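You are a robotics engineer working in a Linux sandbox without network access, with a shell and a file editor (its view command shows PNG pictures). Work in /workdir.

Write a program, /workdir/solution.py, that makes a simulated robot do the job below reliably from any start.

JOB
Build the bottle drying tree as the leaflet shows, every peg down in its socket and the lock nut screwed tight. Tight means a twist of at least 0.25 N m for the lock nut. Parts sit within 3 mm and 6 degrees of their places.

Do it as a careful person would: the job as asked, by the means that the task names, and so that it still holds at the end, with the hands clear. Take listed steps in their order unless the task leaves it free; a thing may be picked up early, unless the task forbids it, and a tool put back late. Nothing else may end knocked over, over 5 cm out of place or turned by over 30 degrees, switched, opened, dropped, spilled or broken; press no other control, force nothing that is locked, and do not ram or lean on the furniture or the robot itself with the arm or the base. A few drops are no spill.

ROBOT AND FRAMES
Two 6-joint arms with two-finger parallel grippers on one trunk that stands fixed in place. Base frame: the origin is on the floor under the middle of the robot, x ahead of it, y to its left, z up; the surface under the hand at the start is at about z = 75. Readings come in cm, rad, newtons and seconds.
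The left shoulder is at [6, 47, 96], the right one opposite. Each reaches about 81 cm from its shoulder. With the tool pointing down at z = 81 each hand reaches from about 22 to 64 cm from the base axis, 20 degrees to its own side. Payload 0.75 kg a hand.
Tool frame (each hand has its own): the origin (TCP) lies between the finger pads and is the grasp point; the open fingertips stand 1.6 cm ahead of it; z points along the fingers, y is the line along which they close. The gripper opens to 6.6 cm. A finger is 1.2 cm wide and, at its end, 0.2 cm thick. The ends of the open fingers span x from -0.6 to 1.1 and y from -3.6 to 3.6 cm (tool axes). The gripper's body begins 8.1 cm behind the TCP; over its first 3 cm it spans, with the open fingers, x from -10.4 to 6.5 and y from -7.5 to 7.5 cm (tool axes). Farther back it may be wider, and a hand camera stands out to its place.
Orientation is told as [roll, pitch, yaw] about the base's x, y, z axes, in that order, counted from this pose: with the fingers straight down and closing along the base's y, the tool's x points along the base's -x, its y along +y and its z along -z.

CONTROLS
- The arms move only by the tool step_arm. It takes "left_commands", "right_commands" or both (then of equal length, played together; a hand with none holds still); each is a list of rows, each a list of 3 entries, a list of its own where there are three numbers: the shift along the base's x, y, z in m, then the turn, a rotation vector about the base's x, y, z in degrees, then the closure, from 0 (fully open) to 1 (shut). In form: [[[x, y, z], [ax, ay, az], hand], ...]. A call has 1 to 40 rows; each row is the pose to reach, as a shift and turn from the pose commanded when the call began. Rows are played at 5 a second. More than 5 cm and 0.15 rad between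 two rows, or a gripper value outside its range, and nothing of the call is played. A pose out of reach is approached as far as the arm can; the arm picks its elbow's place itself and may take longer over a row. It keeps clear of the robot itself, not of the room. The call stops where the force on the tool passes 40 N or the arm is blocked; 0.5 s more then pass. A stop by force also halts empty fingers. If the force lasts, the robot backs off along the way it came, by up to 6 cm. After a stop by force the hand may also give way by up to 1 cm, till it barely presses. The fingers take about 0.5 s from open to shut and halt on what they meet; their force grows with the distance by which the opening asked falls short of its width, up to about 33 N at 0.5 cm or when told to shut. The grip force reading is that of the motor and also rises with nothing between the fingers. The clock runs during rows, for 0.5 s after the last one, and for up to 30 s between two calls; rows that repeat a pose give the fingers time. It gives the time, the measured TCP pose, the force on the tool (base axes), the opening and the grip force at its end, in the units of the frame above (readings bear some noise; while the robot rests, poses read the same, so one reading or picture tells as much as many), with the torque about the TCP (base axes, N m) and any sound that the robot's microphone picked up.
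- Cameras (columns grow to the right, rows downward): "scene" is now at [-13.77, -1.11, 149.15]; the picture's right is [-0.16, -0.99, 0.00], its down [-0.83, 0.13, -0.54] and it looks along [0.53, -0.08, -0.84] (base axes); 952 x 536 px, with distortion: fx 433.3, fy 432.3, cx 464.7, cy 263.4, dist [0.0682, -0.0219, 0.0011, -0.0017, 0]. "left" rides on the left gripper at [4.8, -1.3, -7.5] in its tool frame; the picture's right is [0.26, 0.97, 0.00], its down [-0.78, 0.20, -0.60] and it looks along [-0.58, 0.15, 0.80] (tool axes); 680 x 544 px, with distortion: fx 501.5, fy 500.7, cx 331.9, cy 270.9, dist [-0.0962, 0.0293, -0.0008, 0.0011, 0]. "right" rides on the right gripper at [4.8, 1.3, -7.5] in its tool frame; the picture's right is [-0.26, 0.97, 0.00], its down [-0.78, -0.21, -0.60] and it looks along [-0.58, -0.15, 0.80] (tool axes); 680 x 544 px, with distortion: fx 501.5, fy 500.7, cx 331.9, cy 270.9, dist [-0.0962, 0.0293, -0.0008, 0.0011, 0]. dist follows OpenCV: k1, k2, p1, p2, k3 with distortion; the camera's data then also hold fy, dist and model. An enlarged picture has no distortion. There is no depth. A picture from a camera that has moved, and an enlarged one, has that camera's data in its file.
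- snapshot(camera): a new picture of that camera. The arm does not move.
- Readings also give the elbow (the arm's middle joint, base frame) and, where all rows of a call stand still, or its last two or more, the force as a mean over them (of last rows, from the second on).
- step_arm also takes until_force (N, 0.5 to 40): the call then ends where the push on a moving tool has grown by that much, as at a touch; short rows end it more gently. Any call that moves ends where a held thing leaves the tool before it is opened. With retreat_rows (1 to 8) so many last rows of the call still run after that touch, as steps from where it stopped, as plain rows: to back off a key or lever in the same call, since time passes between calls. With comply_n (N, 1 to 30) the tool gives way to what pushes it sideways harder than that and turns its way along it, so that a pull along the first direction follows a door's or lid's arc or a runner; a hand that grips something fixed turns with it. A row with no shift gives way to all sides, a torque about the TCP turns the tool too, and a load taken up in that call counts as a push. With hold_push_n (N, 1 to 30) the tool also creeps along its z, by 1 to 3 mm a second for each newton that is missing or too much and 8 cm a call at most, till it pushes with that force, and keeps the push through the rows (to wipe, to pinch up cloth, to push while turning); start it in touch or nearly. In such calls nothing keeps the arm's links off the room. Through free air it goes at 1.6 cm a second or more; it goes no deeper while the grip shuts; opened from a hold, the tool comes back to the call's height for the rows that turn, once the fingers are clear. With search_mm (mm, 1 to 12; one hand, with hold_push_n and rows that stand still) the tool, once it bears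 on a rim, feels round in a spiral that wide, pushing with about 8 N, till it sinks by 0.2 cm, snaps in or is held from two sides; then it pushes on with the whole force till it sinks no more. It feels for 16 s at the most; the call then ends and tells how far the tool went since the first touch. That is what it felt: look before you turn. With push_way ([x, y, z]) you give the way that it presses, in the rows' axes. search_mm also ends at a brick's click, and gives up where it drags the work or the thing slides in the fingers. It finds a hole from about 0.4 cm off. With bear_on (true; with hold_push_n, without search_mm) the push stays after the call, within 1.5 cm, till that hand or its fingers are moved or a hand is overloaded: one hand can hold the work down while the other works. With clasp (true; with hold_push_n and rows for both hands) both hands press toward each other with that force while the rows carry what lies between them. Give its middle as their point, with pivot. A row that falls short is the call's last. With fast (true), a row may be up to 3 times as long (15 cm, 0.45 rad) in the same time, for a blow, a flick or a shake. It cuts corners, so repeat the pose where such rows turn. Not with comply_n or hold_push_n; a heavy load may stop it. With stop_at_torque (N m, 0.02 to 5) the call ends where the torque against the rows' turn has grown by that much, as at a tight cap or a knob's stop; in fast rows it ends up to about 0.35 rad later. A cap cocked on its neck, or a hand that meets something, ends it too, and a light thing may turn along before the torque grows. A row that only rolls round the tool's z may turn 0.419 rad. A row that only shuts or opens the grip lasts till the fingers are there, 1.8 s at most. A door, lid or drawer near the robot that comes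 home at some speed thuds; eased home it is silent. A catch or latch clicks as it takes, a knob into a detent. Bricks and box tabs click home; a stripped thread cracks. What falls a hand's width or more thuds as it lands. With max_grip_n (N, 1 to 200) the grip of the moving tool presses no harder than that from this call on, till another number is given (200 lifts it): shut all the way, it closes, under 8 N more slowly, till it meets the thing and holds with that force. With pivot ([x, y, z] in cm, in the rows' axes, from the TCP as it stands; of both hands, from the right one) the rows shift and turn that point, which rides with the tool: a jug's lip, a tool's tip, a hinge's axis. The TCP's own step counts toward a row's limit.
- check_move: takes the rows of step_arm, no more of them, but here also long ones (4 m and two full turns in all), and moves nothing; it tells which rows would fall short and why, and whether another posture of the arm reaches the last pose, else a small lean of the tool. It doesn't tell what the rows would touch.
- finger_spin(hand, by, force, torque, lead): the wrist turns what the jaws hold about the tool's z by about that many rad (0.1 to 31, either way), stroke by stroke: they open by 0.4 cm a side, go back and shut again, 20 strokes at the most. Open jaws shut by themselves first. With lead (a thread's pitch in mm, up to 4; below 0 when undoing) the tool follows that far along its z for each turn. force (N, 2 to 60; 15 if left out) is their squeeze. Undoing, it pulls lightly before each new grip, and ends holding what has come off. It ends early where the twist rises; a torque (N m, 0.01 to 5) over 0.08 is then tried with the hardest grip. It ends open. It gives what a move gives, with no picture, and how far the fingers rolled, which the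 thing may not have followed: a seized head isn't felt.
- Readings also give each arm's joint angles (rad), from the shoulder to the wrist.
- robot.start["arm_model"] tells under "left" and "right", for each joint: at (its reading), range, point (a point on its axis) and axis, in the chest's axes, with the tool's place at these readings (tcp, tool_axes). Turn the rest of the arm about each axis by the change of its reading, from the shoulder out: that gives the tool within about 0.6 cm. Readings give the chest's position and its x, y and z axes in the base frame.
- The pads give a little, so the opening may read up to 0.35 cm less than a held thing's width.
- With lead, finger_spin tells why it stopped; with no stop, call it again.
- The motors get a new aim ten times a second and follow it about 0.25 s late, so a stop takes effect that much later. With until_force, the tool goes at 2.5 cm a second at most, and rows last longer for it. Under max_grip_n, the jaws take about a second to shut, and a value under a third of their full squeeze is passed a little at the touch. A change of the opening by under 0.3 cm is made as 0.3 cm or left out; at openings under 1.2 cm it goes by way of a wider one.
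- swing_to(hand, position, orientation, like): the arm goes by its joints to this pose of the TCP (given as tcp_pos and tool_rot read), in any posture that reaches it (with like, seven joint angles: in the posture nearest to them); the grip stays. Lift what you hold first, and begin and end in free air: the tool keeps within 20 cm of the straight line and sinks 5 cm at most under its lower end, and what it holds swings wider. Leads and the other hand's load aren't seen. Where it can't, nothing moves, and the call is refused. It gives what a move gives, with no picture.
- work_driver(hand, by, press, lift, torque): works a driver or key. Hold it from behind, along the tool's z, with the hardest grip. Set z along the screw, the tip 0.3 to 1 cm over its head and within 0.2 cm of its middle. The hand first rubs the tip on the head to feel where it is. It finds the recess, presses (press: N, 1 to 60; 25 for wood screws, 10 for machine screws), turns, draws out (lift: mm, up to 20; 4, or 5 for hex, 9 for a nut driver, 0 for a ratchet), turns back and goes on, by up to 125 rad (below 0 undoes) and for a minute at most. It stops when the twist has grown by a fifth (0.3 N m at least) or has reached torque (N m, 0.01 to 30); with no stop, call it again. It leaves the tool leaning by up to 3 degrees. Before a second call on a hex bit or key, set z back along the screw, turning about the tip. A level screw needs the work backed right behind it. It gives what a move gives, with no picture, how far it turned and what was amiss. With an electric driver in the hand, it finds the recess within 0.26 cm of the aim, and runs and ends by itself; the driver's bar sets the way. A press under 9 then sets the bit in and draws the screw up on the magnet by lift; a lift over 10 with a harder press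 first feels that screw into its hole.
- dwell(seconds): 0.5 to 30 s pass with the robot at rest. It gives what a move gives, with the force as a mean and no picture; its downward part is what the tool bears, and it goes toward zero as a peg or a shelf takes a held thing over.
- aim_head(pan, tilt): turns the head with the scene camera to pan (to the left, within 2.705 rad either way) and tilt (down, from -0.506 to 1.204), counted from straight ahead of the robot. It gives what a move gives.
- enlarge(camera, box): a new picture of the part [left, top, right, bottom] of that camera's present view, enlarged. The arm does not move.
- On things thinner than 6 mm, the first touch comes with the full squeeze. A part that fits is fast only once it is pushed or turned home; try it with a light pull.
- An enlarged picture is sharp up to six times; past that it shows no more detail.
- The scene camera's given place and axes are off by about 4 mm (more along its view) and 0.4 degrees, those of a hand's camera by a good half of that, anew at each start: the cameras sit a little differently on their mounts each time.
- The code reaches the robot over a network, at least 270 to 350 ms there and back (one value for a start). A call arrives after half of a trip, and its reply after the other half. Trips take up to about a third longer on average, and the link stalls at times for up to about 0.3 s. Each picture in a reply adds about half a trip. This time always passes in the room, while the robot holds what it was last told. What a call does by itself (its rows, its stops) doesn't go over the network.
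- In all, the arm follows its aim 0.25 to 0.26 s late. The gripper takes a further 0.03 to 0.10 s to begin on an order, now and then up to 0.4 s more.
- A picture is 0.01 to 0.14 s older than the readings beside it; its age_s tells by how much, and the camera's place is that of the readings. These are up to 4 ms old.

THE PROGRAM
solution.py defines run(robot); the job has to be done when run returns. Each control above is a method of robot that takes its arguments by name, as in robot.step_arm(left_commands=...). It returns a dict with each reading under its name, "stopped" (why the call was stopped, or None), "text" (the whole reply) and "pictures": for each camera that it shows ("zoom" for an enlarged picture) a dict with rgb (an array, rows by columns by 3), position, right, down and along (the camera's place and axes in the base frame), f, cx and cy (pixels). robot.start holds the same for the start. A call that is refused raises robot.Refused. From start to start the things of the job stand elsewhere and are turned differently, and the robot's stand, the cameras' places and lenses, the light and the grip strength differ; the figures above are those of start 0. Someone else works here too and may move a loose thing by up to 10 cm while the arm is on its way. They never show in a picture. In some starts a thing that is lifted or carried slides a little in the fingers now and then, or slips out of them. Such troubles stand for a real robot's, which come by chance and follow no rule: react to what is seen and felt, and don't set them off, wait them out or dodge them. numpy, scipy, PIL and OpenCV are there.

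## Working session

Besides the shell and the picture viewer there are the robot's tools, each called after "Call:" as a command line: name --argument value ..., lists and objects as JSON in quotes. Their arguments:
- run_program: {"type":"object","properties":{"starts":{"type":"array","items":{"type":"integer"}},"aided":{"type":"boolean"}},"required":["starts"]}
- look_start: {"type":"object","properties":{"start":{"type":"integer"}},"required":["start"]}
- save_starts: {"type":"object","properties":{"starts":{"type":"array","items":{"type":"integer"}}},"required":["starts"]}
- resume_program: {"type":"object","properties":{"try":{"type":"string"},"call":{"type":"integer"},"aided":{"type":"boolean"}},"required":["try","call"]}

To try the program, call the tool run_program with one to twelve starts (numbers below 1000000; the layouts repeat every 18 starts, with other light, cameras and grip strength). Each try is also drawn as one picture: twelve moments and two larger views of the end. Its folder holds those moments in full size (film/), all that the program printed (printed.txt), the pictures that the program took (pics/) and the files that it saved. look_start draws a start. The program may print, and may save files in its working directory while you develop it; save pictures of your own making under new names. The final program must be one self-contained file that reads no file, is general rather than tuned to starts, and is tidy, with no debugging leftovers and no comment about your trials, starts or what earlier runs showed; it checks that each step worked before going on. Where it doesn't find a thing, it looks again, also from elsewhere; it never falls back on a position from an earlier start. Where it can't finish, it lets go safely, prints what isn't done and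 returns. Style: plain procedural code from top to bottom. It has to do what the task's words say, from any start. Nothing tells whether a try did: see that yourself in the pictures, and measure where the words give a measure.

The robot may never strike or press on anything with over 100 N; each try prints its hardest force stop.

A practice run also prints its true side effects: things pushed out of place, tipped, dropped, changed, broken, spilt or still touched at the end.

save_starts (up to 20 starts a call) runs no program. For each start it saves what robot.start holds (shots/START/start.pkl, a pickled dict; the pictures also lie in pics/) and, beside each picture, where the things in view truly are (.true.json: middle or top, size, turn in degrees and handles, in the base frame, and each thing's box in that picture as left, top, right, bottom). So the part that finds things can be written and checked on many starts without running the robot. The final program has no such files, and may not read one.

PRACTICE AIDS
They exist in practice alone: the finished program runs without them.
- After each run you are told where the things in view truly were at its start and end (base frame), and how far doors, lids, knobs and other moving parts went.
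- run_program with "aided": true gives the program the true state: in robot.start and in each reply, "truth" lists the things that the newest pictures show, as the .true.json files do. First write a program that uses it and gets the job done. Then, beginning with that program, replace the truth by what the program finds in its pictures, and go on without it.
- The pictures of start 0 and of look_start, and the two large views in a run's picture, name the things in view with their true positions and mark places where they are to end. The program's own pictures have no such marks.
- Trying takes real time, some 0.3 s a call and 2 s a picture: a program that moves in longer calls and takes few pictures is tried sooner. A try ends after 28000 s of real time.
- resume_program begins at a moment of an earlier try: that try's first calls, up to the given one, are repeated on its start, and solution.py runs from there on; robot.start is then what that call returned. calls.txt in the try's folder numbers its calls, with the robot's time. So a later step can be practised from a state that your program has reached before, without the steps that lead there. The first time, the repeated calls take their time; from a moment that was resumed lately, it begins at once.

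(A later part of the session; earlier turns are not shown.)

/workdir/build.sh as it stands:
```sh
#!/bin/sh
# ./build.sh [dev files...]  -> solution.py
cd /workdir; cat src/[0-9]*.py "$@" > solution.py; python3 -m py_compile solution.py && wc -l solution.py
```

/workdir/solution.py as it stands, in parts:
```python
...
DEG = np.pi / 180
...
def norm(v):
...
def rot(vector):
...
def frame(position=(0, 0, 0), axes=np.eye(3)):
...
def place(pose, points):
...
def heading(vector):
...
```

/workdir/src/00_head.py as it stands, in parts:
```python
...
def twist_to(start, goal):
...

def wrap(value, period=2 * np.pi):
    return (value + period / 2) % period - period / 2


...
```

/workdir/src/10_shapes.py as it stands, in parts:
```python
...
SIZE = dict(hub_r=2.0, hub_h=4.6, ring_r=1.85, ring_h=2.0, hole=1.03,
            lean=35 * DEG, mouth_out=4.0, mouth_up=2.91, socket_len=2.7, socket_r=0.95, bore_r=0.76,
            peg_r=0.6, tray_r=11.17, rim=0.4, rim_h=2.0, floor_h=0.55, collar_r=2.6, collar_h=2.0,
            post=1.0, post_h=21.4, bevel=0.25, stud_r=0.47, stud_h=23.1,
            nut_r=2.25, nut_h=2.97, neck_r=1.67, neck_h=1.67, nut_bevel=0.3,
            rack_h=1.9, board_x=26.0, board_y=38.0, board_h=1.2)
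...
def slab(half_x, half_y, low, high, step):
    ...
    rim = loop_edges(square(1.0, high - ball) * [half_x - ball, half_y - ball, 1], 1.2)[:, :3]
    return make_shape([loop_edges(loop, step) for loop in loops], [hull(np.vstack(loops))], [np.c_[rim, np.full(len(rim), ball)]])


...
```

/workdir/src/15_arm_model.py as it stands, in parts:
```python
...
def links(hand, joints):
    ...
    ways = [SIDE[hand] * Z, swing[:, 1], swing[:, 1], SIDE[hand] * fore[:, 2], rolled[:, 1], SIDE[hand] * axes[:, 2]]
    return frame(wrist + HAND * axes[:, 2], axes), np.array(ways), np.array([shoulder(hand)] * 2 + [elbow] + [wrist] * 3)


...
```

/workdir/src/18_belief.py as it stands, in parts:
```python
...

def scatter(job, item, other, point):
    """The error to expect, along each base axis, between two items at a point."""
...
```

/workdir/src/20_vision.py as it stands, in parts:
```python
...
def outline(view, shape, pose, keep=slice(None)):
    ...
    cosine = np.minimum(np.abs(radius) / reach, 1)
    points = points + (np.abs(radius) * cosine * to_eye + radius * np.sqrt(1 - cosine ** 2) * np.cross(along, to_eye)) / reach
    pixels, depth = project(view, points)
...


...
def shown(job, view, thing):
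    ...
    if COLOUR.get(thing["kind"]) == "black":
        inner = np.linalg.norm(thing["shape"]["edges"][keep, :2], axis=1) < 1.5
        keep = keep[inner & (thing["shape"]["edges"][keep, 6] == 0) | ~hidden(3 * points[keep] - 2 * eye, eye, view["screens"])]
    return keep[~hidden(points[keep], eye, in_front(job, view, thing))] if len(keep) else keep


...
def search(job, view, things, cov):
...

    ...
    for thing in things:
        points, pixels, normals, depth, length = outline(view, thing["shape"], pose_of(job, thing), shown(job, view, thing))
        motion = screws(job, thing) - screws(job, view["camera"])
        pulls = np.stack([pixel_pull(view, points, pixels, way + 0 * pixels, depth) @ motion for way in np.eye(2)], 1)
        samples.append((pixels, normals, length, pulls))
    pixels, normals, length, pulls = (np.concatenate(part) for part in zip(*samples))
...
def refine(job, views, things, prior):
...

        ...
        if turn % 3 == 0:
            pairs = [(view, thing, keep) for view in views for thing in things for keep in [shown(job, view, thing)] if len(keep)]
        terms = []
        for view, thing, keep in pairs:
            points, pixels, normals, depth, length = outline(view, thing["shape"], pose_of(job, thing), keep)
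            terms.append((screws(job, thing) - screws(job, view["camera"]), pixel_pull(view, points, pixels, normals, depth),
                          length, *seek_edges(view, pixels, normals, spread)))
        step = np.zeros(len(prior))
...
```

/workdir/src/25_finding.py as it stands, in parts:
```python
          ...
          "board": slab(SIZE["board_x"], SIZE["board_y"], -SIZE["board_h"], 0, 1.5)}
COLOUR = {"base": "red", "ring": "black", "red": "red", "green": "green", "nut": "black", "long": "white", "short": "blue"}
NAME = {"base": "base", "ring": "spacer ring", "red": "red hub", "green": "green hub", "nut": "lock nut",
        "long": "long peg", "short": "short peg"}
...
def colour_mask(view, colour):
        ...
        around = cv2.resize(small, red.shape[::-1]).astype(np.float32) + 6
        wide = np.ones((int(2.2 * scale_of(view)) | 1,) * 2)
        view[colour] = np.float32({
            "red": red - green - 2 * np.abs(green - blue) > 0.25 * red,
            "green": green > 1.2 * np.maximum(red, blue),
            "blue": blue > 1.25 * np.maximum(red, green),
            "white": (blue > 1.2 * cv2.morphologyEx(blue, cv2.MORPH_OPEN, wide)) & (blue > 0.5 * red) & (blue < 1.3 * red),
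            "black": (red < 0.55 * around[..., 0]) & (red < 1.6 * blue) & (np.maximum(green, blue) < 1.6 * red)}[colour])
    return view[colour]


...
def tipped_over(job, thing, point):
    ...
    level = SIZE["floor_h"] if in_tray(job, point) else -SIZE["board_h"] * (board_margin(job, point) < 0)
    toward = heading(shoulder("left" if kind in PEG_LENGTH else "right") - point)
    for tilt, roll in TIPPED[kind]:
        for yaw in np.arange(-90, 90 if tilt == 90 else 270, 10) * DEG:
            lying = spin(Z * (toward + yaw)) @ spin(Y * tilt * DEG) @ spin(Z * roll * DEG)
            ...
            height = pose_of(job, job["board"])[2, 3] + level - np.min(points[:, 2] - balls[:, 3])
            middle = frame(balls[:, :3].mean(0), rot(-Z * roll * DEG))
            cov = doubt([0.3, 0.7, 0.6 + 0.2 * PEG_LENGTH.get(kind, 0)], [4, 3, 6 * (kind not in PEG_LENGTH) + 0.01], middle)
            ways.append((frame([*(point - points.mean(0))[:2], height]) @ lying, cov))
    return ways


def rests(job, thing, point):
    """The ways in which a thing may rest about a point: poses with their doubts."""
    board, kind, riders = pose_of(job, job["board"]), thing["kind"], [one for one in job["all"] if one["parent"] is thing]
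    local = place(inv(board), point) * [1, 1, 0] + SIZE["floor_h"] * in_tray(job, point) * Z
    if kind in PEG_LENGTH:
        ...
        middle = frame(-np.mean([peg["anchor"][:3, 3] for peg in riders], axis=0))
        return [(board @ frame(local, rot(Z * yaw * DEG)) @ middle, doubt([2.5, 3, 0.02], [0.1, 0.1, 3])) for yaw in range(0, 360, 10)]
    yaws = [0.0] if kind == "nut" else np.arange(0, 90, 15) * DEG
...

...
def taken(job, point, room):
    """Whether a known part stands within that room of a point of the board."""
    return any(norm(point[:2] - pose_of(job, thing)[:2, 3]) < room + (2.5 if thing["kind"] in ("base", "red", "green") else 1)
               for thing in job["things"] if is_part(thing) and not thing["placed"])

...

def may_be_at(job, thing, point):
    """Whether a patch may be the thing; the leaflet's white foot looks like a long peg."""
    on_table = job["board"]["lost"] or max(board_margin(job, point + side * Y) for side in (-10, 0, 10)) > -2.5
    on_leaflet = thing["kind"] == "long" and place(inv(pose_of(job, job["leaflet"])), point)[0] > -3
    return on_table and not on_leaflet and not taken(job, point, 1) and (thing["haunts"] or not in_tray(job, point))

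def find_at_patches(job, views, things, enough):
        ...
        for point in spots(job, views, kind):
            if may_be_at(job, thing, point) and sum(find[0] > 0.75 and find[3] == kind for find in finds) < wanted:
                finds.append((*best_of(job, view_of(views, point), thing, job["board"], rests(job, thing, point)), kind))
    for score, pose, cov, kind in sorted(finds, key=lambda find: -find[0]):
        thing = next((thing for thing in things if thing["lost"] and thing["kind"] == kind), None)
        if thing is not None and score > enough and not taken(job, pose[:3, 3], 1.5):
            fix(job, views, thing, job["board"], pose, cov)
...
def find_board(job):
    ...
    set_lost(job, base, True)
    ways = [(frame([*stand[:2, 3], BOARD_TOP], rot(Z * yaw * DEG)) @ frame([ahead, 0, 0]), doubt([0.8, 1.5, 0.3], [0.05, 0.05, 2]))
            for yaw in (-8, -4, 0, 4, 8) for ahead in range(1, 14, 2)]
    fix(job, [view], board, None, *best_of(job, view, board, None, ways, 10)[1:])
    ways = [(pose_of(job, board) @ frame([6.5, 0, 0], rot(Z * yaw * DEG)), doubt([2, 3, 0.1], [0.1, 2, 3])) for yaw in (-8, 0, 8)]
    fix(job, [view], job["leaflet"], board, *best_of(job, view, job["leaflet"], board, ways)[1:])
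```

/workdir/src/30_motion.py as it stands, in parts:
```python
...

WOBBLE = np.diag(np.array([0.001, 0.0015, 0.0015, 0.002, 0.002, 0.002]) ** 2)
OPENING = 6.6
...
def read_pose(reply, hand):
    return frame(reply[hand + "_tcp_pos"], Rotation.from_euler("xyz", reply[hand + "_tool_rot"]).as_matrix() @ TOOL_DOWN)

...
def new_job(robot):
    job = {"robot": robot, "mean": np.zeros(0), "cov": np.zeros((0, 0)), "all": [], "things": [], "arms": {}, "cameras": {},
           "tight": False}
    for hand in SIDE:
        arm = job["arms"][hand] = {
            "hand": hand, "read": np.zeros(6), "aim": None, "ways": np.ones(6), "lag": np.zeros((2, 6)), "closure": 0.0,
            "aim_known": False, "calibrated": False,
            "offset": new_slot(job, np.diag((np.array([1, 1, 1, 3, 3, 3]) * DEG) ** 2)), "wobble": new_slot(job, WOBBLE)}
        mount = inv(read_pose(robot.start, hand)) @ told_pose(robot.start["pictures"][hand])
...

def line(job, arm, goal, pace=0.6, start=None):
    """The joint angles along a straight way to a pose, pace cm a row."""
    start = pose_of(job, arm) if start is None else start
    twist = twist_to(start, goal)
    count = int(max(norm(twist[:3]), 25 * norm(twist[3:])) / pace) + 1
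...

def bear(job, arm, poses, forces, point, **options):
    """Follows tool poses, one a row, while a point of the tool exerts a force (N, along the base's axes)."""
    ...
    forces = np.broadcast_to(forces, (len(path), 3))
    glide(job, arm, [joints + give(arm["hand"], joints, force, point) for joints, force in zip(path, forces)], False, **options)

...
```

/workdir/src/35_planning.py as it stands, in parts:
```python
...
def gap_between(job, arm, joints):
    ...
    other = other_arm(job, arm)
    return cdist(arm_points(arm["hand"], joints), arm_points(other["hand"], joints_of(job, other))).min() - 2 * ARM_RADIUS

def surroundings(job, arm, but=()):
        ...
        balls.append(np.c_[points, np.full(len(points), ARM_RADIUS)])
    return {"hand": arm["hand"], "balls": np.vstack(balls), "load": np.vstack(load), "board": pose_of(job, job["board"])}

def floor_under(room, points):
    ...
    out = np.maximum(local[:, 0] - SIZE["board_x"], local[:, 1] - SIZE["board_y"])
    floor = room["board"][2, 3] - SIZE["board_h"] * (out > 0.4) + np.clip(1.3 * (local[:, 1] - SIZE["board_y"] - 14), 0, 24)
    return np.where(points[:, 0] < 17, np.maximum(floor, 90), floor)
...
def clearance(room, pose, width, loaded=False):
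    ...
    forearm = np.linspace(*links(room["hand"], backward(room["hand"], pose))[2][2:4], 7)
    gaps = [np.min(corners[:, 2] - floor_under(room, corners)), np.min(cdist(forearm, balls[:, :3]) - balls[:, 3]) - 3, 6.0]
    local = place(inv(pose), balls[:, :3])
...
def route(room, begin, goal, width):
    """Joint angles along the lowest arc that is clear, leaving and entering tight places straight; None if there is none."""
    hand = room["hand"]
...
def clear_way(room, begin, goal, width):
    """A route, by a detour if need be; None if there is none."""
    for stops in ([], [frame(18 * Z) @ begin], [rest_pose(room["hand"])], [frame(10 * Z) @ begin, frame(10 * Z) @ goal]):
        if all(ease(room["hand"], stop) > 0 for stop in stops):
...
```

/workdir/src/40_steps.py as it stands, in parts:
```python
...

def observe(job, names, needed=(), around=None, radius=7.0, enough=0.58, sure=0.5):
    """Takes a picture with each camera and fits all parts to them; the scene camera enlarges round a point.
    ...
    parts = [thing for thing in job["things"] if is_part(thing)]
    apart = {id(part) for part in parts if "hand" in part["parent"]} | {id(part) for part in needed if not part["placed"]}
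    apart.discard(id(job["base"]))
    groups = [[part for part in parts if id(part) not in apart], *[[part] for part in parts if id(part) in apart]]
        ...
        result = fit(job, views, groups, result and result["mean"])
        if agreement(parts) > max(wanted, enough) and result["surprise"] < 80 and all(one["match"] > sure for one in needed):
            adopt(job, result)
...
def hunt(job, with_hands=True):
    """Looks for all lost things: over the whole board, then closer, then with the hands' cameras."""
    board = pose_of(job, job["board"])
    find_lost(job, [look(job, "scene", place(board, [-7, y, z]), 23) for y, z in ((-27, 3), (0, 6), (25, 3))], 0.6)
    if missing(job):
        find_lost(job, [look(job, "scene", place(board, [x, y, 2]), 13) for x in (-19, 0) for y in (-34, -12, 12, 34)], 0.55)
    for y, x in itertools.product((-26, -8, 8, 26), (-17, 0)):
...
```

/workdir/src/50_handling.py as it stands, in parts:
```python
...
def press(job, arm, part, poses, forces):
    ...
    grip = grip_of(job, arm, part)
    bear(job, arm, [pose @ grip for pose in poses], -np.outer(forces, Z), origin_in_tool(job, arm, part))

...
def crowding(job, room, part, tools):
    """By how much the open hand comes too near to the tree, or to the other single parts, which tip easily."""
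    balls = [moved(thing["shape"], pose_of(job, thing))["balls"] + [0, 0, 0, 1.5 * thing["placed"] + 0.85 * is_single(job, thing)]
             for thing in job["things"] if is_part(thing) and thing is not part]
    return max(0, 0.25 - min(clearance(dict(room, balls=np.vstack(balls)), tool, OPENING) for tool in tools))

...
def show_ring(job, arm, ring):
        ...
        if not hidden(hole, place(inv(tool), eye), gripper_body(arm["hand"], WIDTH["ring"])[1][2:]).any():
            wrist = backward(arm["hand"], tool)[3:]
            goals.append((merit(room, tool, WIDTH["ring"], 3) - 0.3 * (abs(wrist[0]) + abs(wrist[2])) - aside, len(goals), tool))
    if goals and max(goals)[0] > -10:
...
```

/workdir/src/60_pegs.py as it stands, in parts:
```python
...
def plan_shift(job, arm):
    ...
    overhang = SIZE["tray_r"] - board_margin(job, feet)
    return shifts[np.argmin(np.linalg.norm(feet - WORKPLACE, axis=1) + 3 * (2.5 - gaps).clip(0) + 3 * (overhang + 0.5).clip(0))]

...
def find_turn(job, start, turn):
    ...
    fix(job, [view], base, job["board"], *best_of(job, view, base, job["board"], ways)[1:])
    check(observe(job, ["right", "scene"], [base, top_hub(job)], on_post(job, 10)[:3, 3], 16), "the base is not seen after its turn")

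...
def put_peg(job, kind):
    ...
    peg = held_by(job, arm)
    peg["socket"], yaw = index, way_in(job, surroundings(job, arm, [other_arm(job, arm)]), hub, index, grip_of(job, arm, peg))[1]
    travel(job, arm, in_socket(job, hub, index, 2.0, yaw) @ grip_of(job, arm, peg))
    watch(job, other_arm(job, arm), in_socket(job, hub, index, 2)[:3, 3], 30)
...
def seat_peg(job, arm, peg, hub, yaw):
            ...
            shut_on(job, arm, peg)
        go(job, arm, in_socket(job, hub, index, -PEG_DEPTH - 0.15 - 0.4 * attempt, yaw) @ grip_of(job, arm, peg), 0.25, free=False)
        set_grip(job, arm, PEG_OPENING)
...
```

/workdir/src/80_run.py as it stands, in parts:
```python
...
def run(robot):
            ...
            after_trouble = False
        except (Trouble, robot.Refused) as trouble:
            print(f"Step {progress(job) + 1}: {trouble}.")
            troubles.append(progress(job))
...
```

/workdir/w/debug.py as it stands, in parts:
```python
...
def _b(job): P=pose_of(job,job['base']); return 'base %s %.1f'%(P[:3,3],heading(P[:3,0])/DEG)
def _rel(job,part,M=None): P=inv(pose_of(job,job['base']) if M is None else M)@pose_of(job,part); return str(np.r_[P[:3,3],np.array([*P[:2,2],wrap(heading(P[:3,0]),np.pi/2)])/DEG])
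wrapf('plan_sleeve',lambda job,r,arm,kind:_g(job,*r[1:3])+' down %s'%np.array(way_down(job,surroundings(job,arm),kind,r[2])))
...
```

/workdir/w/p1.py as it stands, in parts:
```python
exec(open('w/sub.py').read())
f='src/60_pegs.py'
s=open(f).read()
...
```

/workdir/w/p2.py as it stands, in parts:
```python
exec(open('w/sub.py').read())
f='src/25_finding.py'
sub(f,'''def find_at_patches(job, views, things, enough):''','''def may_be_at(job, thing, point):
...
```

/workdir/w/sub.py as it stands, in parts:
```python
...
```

```bash
cd /workdir; cat > w/p3.py <<'EOF'
exec(open('w/sub.py').read())
f='src/10_shapes.py'
sub(f,'''    return make_shape([loop_edges(loop, step) for loop in loops], [hull(np.vstack(loops))], [np.c_[rim, np.full(len(rim), ball)]])''',
'''    edges = [loop_edges(loop, step) for loop in loops]
    return make_shape(edges, [hull(np.vstack(loops))], [np.c_[rim, np.full(len(rim), ball)]])''')
s=open(f).read(); open(f,'w').write(s.rstrip('\n')+'\n')
f='src/15_arm_model.py'
sub(f,'''    return frame(wrist + HAND * axes[:, 2], axes), np.array(ways), np.array([shoulder(hand)] * 2 + [elbow] + [wrist] * 3)''',
'''    points = [shoulder(hand)] * 2 + [elbow] + [wrist] * 3
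    return frame(wrist + HAND * axes[:, 2], axes), np.array(ways), np.array(points)''')
f='src/18_belief.py'
s=open(f).read(); open(f,'w').write(s[:s.index('def scatter')].rstrip('\n')+'\n')
f='src/20_vision.py'
sub(f,'''    points = points + (np.abs(radius) * cosine * to_eye + radius * np.sqrt(1 - cosine ** 2) * np.cross(along, to_eye)) / reach''',
'''    to_rim = np.abs(radius) * cosine * to_eye + radius * np.sqrt(1 - cosine ** 2) * np.cross(along, to_eye)
    points = points + to_rim / reach''')
sub(f,'''        inner = np.linalg.norm(thing["shape"]["edges"][keep, :2], axis=1) < 1.5
        keep = keep[inner & (thing["shape"]["edges"][keep, 6] == 0) | ~hidden(3 * points[keep] - 2 * eye, eye, view["screens"])]''',
'''        edges = thing["shape"]["edges"][keep]
        inner = (np.linalg.norm(edges[:, :2], axis=1) < 1.5) & (edges[:, 6] == 0)
        keep = keep[inner | ~hidden(3 * points[keep] - 2 * eye, eye, view["screens"])]''')
sub(f,'''        points, pixels, normals, depth, length = outline(view, thing["shape"], pose_of(job, thing), shown(job, view, thing))
''','''        keep = shown(job, view, thing)
        points, pixels, normals, depth, length = outline(view, thing["shape"], pose_of(job, thing), keep)
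''')
sub(f,'''            pairs = [(view, thing, keep) for view in views for thing in things for keep in [shown(job, view, thing)] if len(keep)]
''','''            pairs = [(view, thing, shown(job, view, thing)) for view in views for thing in things]
            pairs = [pair for pair in pairs if len(pair[2])]
''')
sub(f,'''            terms.append((screws(job, thing) - screws(job, view["camera"]), pixel_pull(view, points, pixels, normals, depth),
                          length, *seek_edges(view, pixels, normals, spread)))''',
'''            motion = screws(job, thing) - screws(job, view["camera"])
            rows = pixel_pull(view, points, pixels, normals, depth)
            terms.append((motion, rows, length, *seek_edges(view, pixels, normals, spread)))''')
f='src/25_finding.py'
sub(f,'''COLOUR = {"base": "red", "ring": "black", "red": "red", "green": "green", "nut": "black", "long": "white", "short": "blue"}''',
'''COLOUR = {"base": "red", "ring": "black", "red": "red", "green": "green", "nut": "black",
          "long": "white", "short": "blue"}''')
sub(f,'''        wide = np.ones((int(2.2 * scale_of(view)) | 1,) * 2)
''','''        wide = np.ones((int(2.2 * scale_of(view)) | 1,) * 2)
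        bright, dark = blue > 1.2 * cv2.morphologyEx(blue, cv2.MORPH_OPEN, wide), red < 0.55 * around[..., 0]
''')
sub(f,'''(blue > 1.2 * cv2.morphologyEx(blue, cv2.MORPH_OPEN, wide)) & (blue > 0.5''','''bright & (blue > 0.5''')
sub(f,'''(red < 0.55 * around[..., 0]) & (red < 1.6''','''dark & (red < 1.6''')
sub(f,'''    toward = heading(shoulder("left" if kind in PEG_LENGTH else "right") - point)
''','''    toward = heading(shoulder("left" if kind in PEG_LENGTH else "right") - point)
    shift, turn = [0.3, 0.7, 0.6 + 0.2 * PEG_LENGTH.get(kind, 0)], [4, 3, 0.01 if kind in PEG_LENGTH else 6]
''')
sub(f,'''            middle = frame(balls[:, :3].mean(0), rot(-Z * roll * DEG))
            cov = doubt([0.3, 0.7, 0.6 + 0.2 * PEG_LENGTH.get(kind, 0)], [4, 3, 6 * (kind not in PEG_LENGTH) + 0.01], middle)
''','''            cov = doubt(shift, turn, frame(balls[:, :3].mean(0), rot(-Z * roll * DEG)))
''')
sub(f,'''    board, kind, riders = pose_of(job, job["board"]), thing["kind"], [one for one in job["all"] if one["parent"] is thing]
''','''    board, kind = pose_of(job, job["board"]), thing["kind"]
    riders = [one for one in job["all"] if one["parent"] is thing]
''')
sub(f,'''        return [(board @ frame(local, rot(Z * yaw * DEG)) @ middle, doubt([2.5, 3, 0.02], [0.1, 0.1, 3])) for yaw in range(0, 360, 10)]''',
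'''        yaws = np.arange(0, 360, 10) * DEG
        return [(board @ frame(local, rot(Z * yaw)) @ middle, doubt([2.5, 3, 0.02], [0.1, 0.1, 3])) for yaw in yaws]''')
sub(f,'''    return any(norm(point[:2] - pose_of(job, thing)[:2, 3]) < room + (2.5 if thing["kind"] in ("base", "red", "green") else 1)
''','''    radius = {"base": 2.5, "red": 2.5, "green": 2.5}
    return any(norm(point[:2] - pose_of(job, thing)[:2, 3]) < room + radius.get(thing["kind"], 1)
''')
sub(f,'''                finds.append((*best_of(job, view_of(views, point), thing, job["board"], rests(job, thing, point)), kind))''',
'''                ways = rests(job, thing, point)
                finds.append((*best_of(job, view_of(views, point), thing, job["board"], ways), kind))''')
sub(f,'''        if thing is not None and score > enough and not taken(job, pose[:3, 3], 1.5):''',
'''        if thing and score > enough and may_be_at(job, thing, pose[:3, 3], 1.5):''')
sub(f,'''def may_be_at(job, thing, point):
    """Whether a patch may be the thing; the''','''def may_be_at(job, thing, point, room):
    """Whether the thing may be at a point; the''')
sub(f,'''not taken(job, point, 1) and''','''not taken(job, point, room) and''')
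sub(f,'''if may_be_at(job, thing, point) and''','''if may_be_at(job, thing, point, 1) and''')
sub(f,'''    ways = [(frame([*stand[:2, 3], BOARD_TOP], rot(Z * yaw * DEG)) @ frame([ahead, 0, 0]), doubt([0.8, 1.5, 0.3], [0.05, 0.05, 2]))
''','''    cov = doubt([0.8, 1.5, 0.3], [0.05, 0.05, 2])
    ways = [(frame([*stand[:2, 3], BOARD_TOP], rot(Z * yaw * DEG)) @ frame([ahead, 0, 0]), cov)
''')
sub(f,'''    ways = [(pose_of(job, board) @ frame([6.5, 0, 0], rot(Z * yaw * DEG)), doubt([2, 3, 0.1], [0.1, 2, 3])) for yaw in (-8, 0, 8)]''',
'''    cov = doubt([2, 3, 0.1], [0.1, 2, 3])
    ways = [(pose_of(job, board) @ frame([6.5, 0, 0], rot(Z * yaw * DEG)), cov) for yaw in (-8, 0, 8)]''')
f='src/30_motion.py'
sub(f,'''    return frame(reply[hand + "_tcp_pos"], Rotation.from_euler("xyz", reply[hand + "_tool_rot"]).as_matrix() @ TOOL_DOWN)''',
'''    turn = Rotation.from_euler("xyz", reply[hand + "_tool_rot"]).as_matrix()
    return frame(reply[hand + "_tcp_pos"], turn @ TOOL_DOWN)''')
sub(f,'''    job = {"robot": robot, "mean": np.zeros(0), "cov": np.zeros((0, 0)), "all": [], "things": [], "arms": {}, "cameras": {},
           "tight": False}''','''    job = {"robot": robot, "mean": np.zeros(0), "cov": np.zeros((0, 0)),
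           "all": [], "things": [], "arms": {}, "cameras": {}, "tight": False}''')
sub(f,'''            "hand": hand, "read": np.zeros(6), "aim": None, "ways": np.ones(6), "lag": np.zeros((2, 6)), "closure": 0.0,
            "aim_known": False, "calibrated": False,
            "offset": new_slot(job, np.diag((np.array([1, 1, 1, 3, 3, 3]) * DEG) ** 2)), "wobble": new_slot(job, WOBBLE)}''',
'''            "hand": hand, "read": np.zeros(6), "aim": None, "ways": np.ones(6), "lag": np.zeros((2, 6)),
            "closure": 0.0, "aim_known": False, "calibrated": False,
            "offset": new_slot(job, OFFSET), "wobble": new_slot(job, WOBBLE)}''')
sub(f,'''WOBBLE = np''','''OFFSET = np.diag((np.array([1, 1, 1, 3, 3, 3]) * DEG) ** 2)
WOBBLE = np''')
sub(f,'''    glide(job, arm, [joints + give(arm["hand"], joints, force, point) for joints, force in zip(path, forces)], False, **options)''',
'''    path = [joints + give(arm["hand"], joints, force, point) for joints, force in zip(path, forces)]
    glide(job, arm, path, free=False)''')
sub(f,'''def bear(job, arm, poses, forces, point, **options):''','''def bear(job, arm, poses, forces, point):''')
f='src/35_planning.py'
sub(f,'''    return cdist(arm_points(arm["hand"], joints), arm_points(other["hand"], joints_of(job, other))).min() - 2 * ARM_RADIUS''',
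'''    distances = cdist(arm_points(arm["hand"], joints), arm_points(other["hand"], joints_of(job, other)))
    return distances.min() - 2 * ARM_RADIUS''')
sub(f,'''    return {"hand": arm["hand"], "balls": np.vstack(balls), "load": np.vstack(load), "board": pose_of(job, job["board"])}''',
'''    board = pose_of(job, job["board"])
    return {"hand": arm["hand"], "balls": np.vstack(balls), "load": np.vstack(load), "board": board}''')
sub(f,'''    floor = room["board"][2, 3] - SIZE["board_h"] * (out > 0.4) + np.clip(1.3 * (local[:, 1] - SIZE["board_y"] - 14), 0, 24)''',
'''    unknown = np.clip(1.3 * (local[:, 1] - SIZE["board_y"] - 14), 0, 24)
    floor = room["board"][2, 3] - SIZE["board_h"] * (out > 0.4) + unknown''')
sub(f,'''    gaps = [np.min(corners[:, 2] - floor_under(room, corners)), np.min(cdist(forearm, balls[:, :3]) - balls[:, 3]) - 3, 6.0]''',
'''    gaps = [6.0, np.min(corners[:, 2] - floor_under(room, corners)),
            np.min(cdist(forearm, balls[:, :3]) - balls[:, 3]) - 3]''')
sub(f,'''"""Joint angles along the lowest arc that is clear, leaving and entering tight places straight; None if there is none."""''',
'''"""Joint angles along the lowest clear arc, leaving and entering tight places straight; None if there is none."""''')
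sub(f,'''    for stops in ([], [frame(18 * Z) @ begin], [rest_pose(room["hand"])], [frame(10 * Z) @ begin, frame(10 * Z) @ goal]):''',
'''    detours = [frame(18 * Z) @ begin], [rest_pose(room["hand"])], [frame(10 * Z) @ begin, frame(10 * Z) @ goal]
    for stops in ([], *detours):''')
f='src/40_steps.py'
sub(f,'''    apart = {id(part) for part in parts if "hand" in part["parent"]} | {id(part) for part in needed if not part["placed"]}
    apart.discard(id(job["base"]))''','''    apart = {id(part) for part in parts if "hand" in part["parent"]}
    apart |= {id(part) for part in needed if not part["placed"] and part is not job["base"]}''')
sub(f,'''        if agreement(parts) > max(wanted, enough) and result["surprise"] < 80 and all(one["match"] > sure for one in needed):''',
'''        all_shown = all(part["match"] > sure for part in needed)
        if all_shown and agreement(parts) > max(wanted, enough) and result["surprise"] < 80:''')
sub(f,'''        find_lost(job, [look(job, "scene", place(board, [x, y, 2]), 13) for x in (-19, 0) for y in (-34, -12, 12, 34)], 0.55)''',
'''        points = [place(board, [x, y, 2]) for x in (-19, 0) for y in (-34, -12, 12, 34)]
        find_lost(job, [look(job, "scene", point, 13) for point in points], 0.55)''')
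f='src/50_handling.py'
sub(f,'''    balls = [moved(thing["shape"], pose_of(job, thing))["balls"] + [0, 0, 0, 1.5 * thing["placed"] + 0.85 * is_single(job, thing)]
             for thing in job["things"] if is_part(thing) and thing is not part]
''','''    balls = []
    for thing in job["things"]:
        if is_part(thing) and thing is not part:
            margin = 1.5 * thing["placed"] + 0.85 * is_single(job, thing)
            balls.append(moved(thing["shape"], pose_of(job, thing))["balls"] + [0, 0, 0, margin])
''')
sub(f,'''            wrist = backward(arm["hand"], tool)[3:]
            goals.append((merit(room, tool, WIDTH["ring"], 3) - 0.3 * (abs(wrist[0]) + abs(wrist[2])) - aside, len(goals), tool))''',
'''            rolls = np.abs(backward(arm["hand"], tool)[[3, 5]]).sum()
            goals.append((merit(room, tool, WIDTH["ring"], 3) - 0.3 * rolls - aside, len(goals), tool))''')
f='src/60_pegs.py'
sub(f,'''    return shifts[np.argmin(np.linalg.norm(feet - WORKPLACE, axis=1) + 3 * (2.5 - gaps).clip(0) + 3 * (overhang + 0.5).clip(0))]''',
'''    costs = np.linalg.norm(feet - WORKPLACE, axis=1) + 3 * (2.5 - gaps).clip(0) + 3 * (overhang + 0.5).clip(0)
    return shifts[np.argmin(costs)]''')
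sub(f,'''    check(observe(job, ["right", "scene"], [base, top_hub(job)], on_post(job, 10)[:3, 3], 16), "the base is not seen after its turn")''',
'''    seen = observe(job, ["right", "scene"], [base, top_hub(job)], on_post(job, 10)[:3, 3], 16)
    check(seen, "the base is not seen after its turn")''')
sub(f,'''    peg["socket"], yaw = index, way_in(job, surroundings(job, arm, [other_arm(job, arm)]), hub, index, grip_of(job, arm, peg))[1]
''','''    peg["socket"] = index
    _, yaw = way_in(job, surroundings(job, arm, [other_arm(job, arm)]), hub, index, grip_of(job, arm, peg))
''')
sub(f,'''        go(job, arm, in_socket(job, hub, index, -PEG_DEPTH - 0.15 - 0.4 * attempt, yaw) @ grip_of(job, arm, peg), 0.25, free=False)''',
'''        bottom = in_socket(job, hub, index, -PEG_DEPTH - 0.15 - 0.4 * attempt, yaw)
        go(job, arm, bottom @ grip_of(job, arm, peg), 0.25, free=False)''')
EOF
python w/p3.py; ./build.sh; awk 'length>120{print NR": "length": "$0}' solution.py; grep -n "\*\*options\|free=\|until_force" solution.py | cut -c1-140; grep -n -B3 -A1 "^# -----" solution.py | awk 'NF' | head -0; python - <<'EOF'
import re
s=open('/workdir/solution.py').read()
print([ (m.start(),s[m.end():m.end()+30]) for m in re.finditer(r'\n{4,}',s)])
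print([s[m.end():m.end()+30] for m in re.finditer(r'[^\n]\n\n?(?=def |# ---)',s)])
EOF
```

```text
2074 solution.py
1043:def play(job, arm, aims, **options):
1050:        reply = take_in(job, job["robot"].step_arm(**{hand + "_commands": commands}, **options))
1058:def glide(job, arm, path, free=True, **options):
1066:    play(job, arm, aims + aims[-1:], **options)
1080:def go(job, arm, goal, pace=0.6, **options):
1081:    glide(job, arm, line(job, arm, goal, pace), **options)
1089:    glide(job, arm, path, free=False)
1102:def set_grip(job, arm, width, **options):
1104:    play(job, arm, [arm["aim"]] * 2, **options)
1466:    go(job, arm, frame(3.5 * Z) @ part["taken at"], free=False)
1474:    go(job, arm, frame(0.1 * Z) @ part["taken at"], 0.3, free=False)
1605:        go(job, arm, on_post(job, SIZE["stud_h"] + 1.2, yaw) @ grip_of(job, arm, part), free=False)
1614:            go(job, arm, on_post(job, low, yaw) @ grip_of(job, arm, part), free=False)
1707:        go(job, arm, pose_of(job, arm) @ frame(-5.5 * Z), free=False)
1806:        go(job, arm, in_socket(job, hub, index, -1.2, yaw) @ grip_of(job, arm, peg), 0.35, free=False)
1812:        go(job, arm, in_socket(job, hub, index, 2.0, yaw) @ grip_of(job, arm, peg), free=False)
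1826:        go(job, arm, bottom @ grip_of(job, arm, peg), 0.25, free=False)
1919:        go(job, arm, on_post(job, tip + 1.5, yaws[-1]) @ grip_of(job, arm, nut), free=False)
[]
['def unit(v):\n    return np.asa', 'def doubt(shift, turn, pivot=n', 'def told_pose(picture):\n    le', 'def gripper_body(hand, width):', 'def observe(job, names, needed']
```

```bash
cd /workdir; export OMP_NUM_THREADS=1; cat > w/p4.py <<'EOF'
exec(open('w/sub.py').read())
f='src/30_motion.py'
sub(f,'def glide(job, arm, path, free=True, **options):','def glide(job, arm, path, free=True):')
sub(f,'play(job, arm, aims + aims[-1:], **options)','play(job, arm, aims + aims[-1:])')
sub(f,'def go(job, arm, goal, pace=0.6, **options):\n    glide(job, arm, line(job, arm, goal, pace), **options)','def go(job, arm, goal, pace=0.6, free=True):\n    glide(job, arm, line(job, arm, goal, pace), free)')
EOF
python w/p4.py; ./build.sh; python - <<'EOF'
import ast
s=open('/workdir/solution.py').read(); t=ast.parse(s)
calls={}
for n in ast.walk(t):
    if isinstance(n,ast.Call) and isinstance(n.func,ast.Name): calls.setdefault(n.func.id,[]).append(n)
for n in t.body:
    if isinstance(n,ast.FunctionDef):
        A=[a.arg for a in n.args.args]; D=A[len(A)-len(n.args.defaults):]
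        for d in D:
            i=A.index(d); used=[len(c.args)>i or any(k.arg==d for k in c.keywords) for c in calls.get(n.name,[])]
            if not any(used): print(n.name,d,'never given')
            if all(used): print(n.name,d,'always given')
EOF
grep -n "settle(" solution.py; grep -n "def fit" -A3 solution.py; cat w/dry.py | head -40
```

```text
2074 solution.py
wrap period never given
line pace always given
line start never given
settle within always given
settle point always given
settle tries always given
observe needed always given
1092:def settle(job, arm, goal, within=0.1, point=(0, 0, 0), tries=6):
1438:        settle(job, arm, goal, within, PAD, 3)
1493:    settle(job, arm, goal, 0.1, origin_in_tool(job, arm, part), 3)
1944:    settle(job, arm, poses[0], 0.15, PAD, 2)
629:def fit(job, views, groups, start=None):
630-    """Finds the belief under which the edges of the things meet those in the views.
631-
632-    The groups of things are searched for one after the other. The filter stays as it is till the result is adopted."""
# dry.py n.. : whole sequence on an ideal robot
exec(open('w/dev.py').read())
friction_lag=lambda *a:0; give=lambda *a:0
import traceback
V=os.environ.get('V'); OUT=[]
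def log(*a):
    OUT.append(' '.join(map(str,a)))
    if V: print(*a)
def play(job,arm,aims,**k):
    n=0
    for a,b in zip([arm['aim'],*aims],aims):
        s=twist_to(forward(arm['hand'],a),forward(arm['hand'],b)); n+=int(max(norm(s[:3])/4.4,norm(s[3:])/0.135))+1
    bad=[b for b in aims if np.any(b<LOWEST-0.12) or np.any(b>HIGHEST+0.12)]
    if bad: log('LIMIT',arm['hand'],bad[0])
    o=other_arm(job,arm); B=arm_points(o['hand'],joints_of(job,o)); g=min(cdist(arm_points(arm['hand'],a+joint_error(job,arm)),B).min() for a in aims)-8
    if g<1.5 and not (OUT and OUT[-1].startswith('<')): log('<%s %.1f %s>'%(arm['hand'],g,'/'.join(f.name for f in traceback.extract_stack()[-6:-2] if f.name not in('g','travel','glide'))))
    job['time']+=n/5+0.9; arm['aim']=aims[-1]; arm['read']=aims[-1].copy()
    if arm['closure']<1: arm['width']=OPENING*(1-arm['closure'])
    elif held_by(job,arm) is None:
        p=place(pose_of(job,arm),PAD); c=[(np.min(np.linalg.norm(moved(t['shape'],pose_of(job,t))['balls'][:,:3]-p,axis=1))+3*(t['kind']=='base' and job['nut']['placed']),t['kind']) for t in job['things'] if is_part(t)]
        arm['width']=WIDTH[min(c)[1]]-0.1
    job['reply']={'stopped':None,'left_moment':[0,0,0],'right_moment':[0,0,0]}
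def observe(job,names,*a,**k): job['time']+=0.5*len(names); job['pics']+=len(names); return True
def slip_on(job,arm,part,yaw): hover(job,arm,part,on_post(job,20,yaw)); return True
_bear=bear
def bear(job,arm,poses,*a,**k):
    _bear(job,arm,poses,*a,**k)
    if job['nut']['placed'] and arm['closure']==1:
        h=nut_height(job)-0.2*len(poses)*3.75/360; job['nut']['anchor']=frame(max(h,21.8)*Z); job['strokes']+=len(poses)/32; job['reply'][arm['hand']+'_moment']=[0,0,0.5*(h<21.8)]
_put=put_nut
on_stud=lambda *a:True
def wrapf(name,after):
    f=globals()[name]
    def g(job,*a,**k):
        t=time.process_time(); r=f(job,*a,**k); log(after(job,r,*a,**k)+(' (%.0fs)'%(time.process_time()-t) if time.process_time()-t>1.5 else '')); return r
    globals()[name]=g
def _g(job,part,grip): P=pose_of(job,part); return part['kind']
def _d(job,arm,kind,grip): r,y,low=way_down(job,surroundings(job,arm),kind,grip); return ' >a%.0f fall%.1f'%(heading((on_post(job,0,y)@grip)[:3,2])/DEG,low-stack_top(job))
wrapf('plan_sleeve',lambda job,r,arm,kind:_g(job,*r[1:3]))
wrapf('plan_peg',lambda job,r,*a:'p%.0f'%(angle(r[2][:3,2],-Z)/DEG))
```

```bash
cd /workdir; export OMP_NUM_THREADS=1; cat > w/p5.py <<'EOF'
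exec(open('w/sub.py').read())
sub('src/00_head.py','''def wrap(value, period=2 * np.pi):
    return (value + period / 2) % period - period / 2''','''def wrap(turn):
    return (turn + np.pi) % (2 * np.pi) - np.pi''')
f='src/30_motion.py'
sub(f,'def line(job, arm, goal, pace=0.6, start=None):','def line(job, arm, goal, pace):')
sub(f,'    start = pose_of(job, arm) if start is None else start\n','    start = pose_of(job, arm)\n')
sub(f,'''def settle(job, arm, goal, within=0.1, point=(0, 0, 0), tries=6):
    """Corrects the arm till a point of the tool is that near to where the goal has it; gives the miss."""
    for attempt in range(tries + 1):
        pose = pose_of(job, arm)
        miss = max(norm(place(pose, point) - place(goal, point)), 8 * norm(twist_to(pose, goal)[3:]))
        if miss < within or attempt == tries:
            return miss
        glide(job, arm, line(job, arm, goal, 1.0))''','''def settle(job, arm, goal, within, point, tries=3):
    """Corrects the arm till a point of the tool is that near to where the goal has it."""
    for _ in range(tries):
        pose = pose_of(job, arm)
        if max(norm(place(pose, point) - place(goal, point)), 8 * norm(twist_to(pose, goal)[3:])) < within:
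            return
        go(job, arm, goal, 1.0)''')
sub('src/50_handling.py','settle(job, arm, goal, within, PAD, 3)','settle(job, arm, goal, within, PAD)')
sub('src/50_handling.py','origin_in_tool(job, arm, part), 3)','origin_in_tool(job, arm, part))')
sub('src/40_steps.py','def observe(job, names, needed=(), around','def observe(job, names, needed, around')
sub('w/debug.py','wrap(heading(P[:3,0]),np.pi/2)','wrap(4*heading(P[:3,0]))/4')
sub('src/80_run.py','''        except (Trouble, robot.Refused) as trouble:
            print(f"Step''','''        except (Trouble, robot.Refused, np.linalg.LinAlgError) as trouble:
            print(f"Step''')
EOF
python w/p5.py; ./build.sh; (python w/dry.py 0 1 2 3 4 5 2>&1 | cut -c1-330 > /tmp/d1.txt &  python w/dry.py 6 7 8 9 10 11 2>&1 | cut -c1-330 > /tmp/d2.txt; wait); cat /tmp/d1.txt /tmp/d2.txt | rev | cut -c1-200 | rev
```

```text
2073 solution.pybash: rev: command not found
bash: rev: command not found
```

```bash
cd /workdir; export OMP_NUM_THREADS=1; (python w/refind.py 028_start43 028_start47 028_start50 028_start51 028_start52 028_start53 > /tmp/r1.txt 2>&1 & python w/refind.py 028_start37 028_start38 028_start41 028_start42 028_start49 028_start45 > /tmp/r2.txt 2>&1; wait); cat /tmp/r1.txt /tmp/r2.txt | cut -c1-170
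```

```text
028_start43 1 was [] now [] [] cpu 6.8
028_start43 118 was [] now [] [] cpu 2.7
028_start47 1 was [] now [] [] cpu 6.9
028_start47 10 was [] now [] [] cpu 3.9
028_start50 1 was [] now [] [] cpu 7.5
028_start51 1 was [] now [] [] cpu 7.2
028_start52 1 was [] now [] [] cpu 7.1
028_start52 86 was [] now [] [] cpu 2.7
028_start53 1 was [] now [] [] cpu 7.5
028_start37 1 was [] now [] [] cpu 6.8
028_start38 1 was [] now [] [] cpu 6.9
028_start38 10 was [] now [] [] cpu 2.7
028_start41 1 was [] now [] [] cpu 8.4
028_start42 1 was [] now [] [] cpu 6.2
028_start49 1 was [] now [] [] cpu 7.0
028_start49 122 was [] now [] [] cpu 2.8
028_start49 123 was [] now [] [] cpu 3.2
028_start49 124 was [] now [] [] cpu 3.1
028_start49 125 was [] now [] [] cpu 3.3
028_start45 1 was [] now [] [] cpu 6.8
```

```bash
cd /workdir; cat /tmp/d1.txt /tmp/d2.txt | cut -c1-150; ./build.sh w/debug.py; cp -r src bak/src_j
```

```text
0 sim 1996 pics 235 strokes 18 cpu 19 | ring (2s) show14 (ask left) red T p0 T p0 T p0 T p0 ring (2s) show15 (ask left) green T p5 T p5 T p10 T T p15 
1 sim 1957 pics 235 strokes 18 cpu 19 | ring (2s) show14 red T p0 T p0 T p0 T p0 ring (2s) show15 green T p0 T p0 T p5 T T p10 ring show19 red T p0 T 
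2 sim 2021 pics 237 strokes 18 cpu 18 | ring show14 red T p5 T p5 T T p10 T p15 ring show15 (ask left) green T p20 T p20 T p25 T T p30 ring show15 red
3 sim 1989 pics 235 strokes 18 cpu 22 | ring (3s) show14 red (ask left) T p0 T p0 T p5 T p5 ring (2s) show15 green T p10 T p15 T p15 T T p25 ring show
4 sim 1963 pics 235 strokes 18 cpu 18 | ring (2s) show14 red T p0 T <right 0.1 put_peg/present_socket/turn_base/go> p0 T p0 T p0 ring (2s) show15 gree
5 sim 1941 pics 235 strokes 18 cpu 20 | ring (2s) show14 red T p0 T p0 T p0 T p0 ring (2s) show15 green T p0 T p0 T p5 T T p5 ring show19 red T p0 T T
6 sim 2012 pics 237 strokes 18 cpu 21 | ring (2s) show14 red T p5 T p5 T T p10 T p15 ring (2s) show15 green T p15 T p20 T p25 T T p30 ring (2s) show19
7 sim 1961 pics 235 strokes 18 cpu 19 | ring (2s) show14 (ask left) red T p0 T p0 T p0 T p0 ring (2s) show15 green T p0 T p0 T p5 T T p5 ring show19 r
8 sim 1979 pics 235 strokes 18 cpu 19 | ring (2s) show14 red T p0 T <right 1.3 put_peg/present_socket/turn_base/go> p0 T p5 T p5 ring (2s) show15 gree
9 sim 1813 pics 227 strokes 18 cpu 18 | ring (2s) show14 red T p0 T <right 0.5 put_peg/present_socket/turn_base/go> p0 T <right 0.4 put_peg/present_so
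10 sim 1943 pics 235 strokes 18 cpu 18 | ring (2s) show14 red T p0 T p0 T p0 T p0 ring (2s) show15 green T p0 T p0 T p5 T T p5 ring show19 red T p0 T 
11 sim 2005 pics 235 strokes 18 cpu 21 | ring (2s) show14 (ask left) red T p0 T <right 1.2 put_peg/present_socket/turn_base/go> p0 T p5 T p5 ring (2s)
2184 solution.py
```

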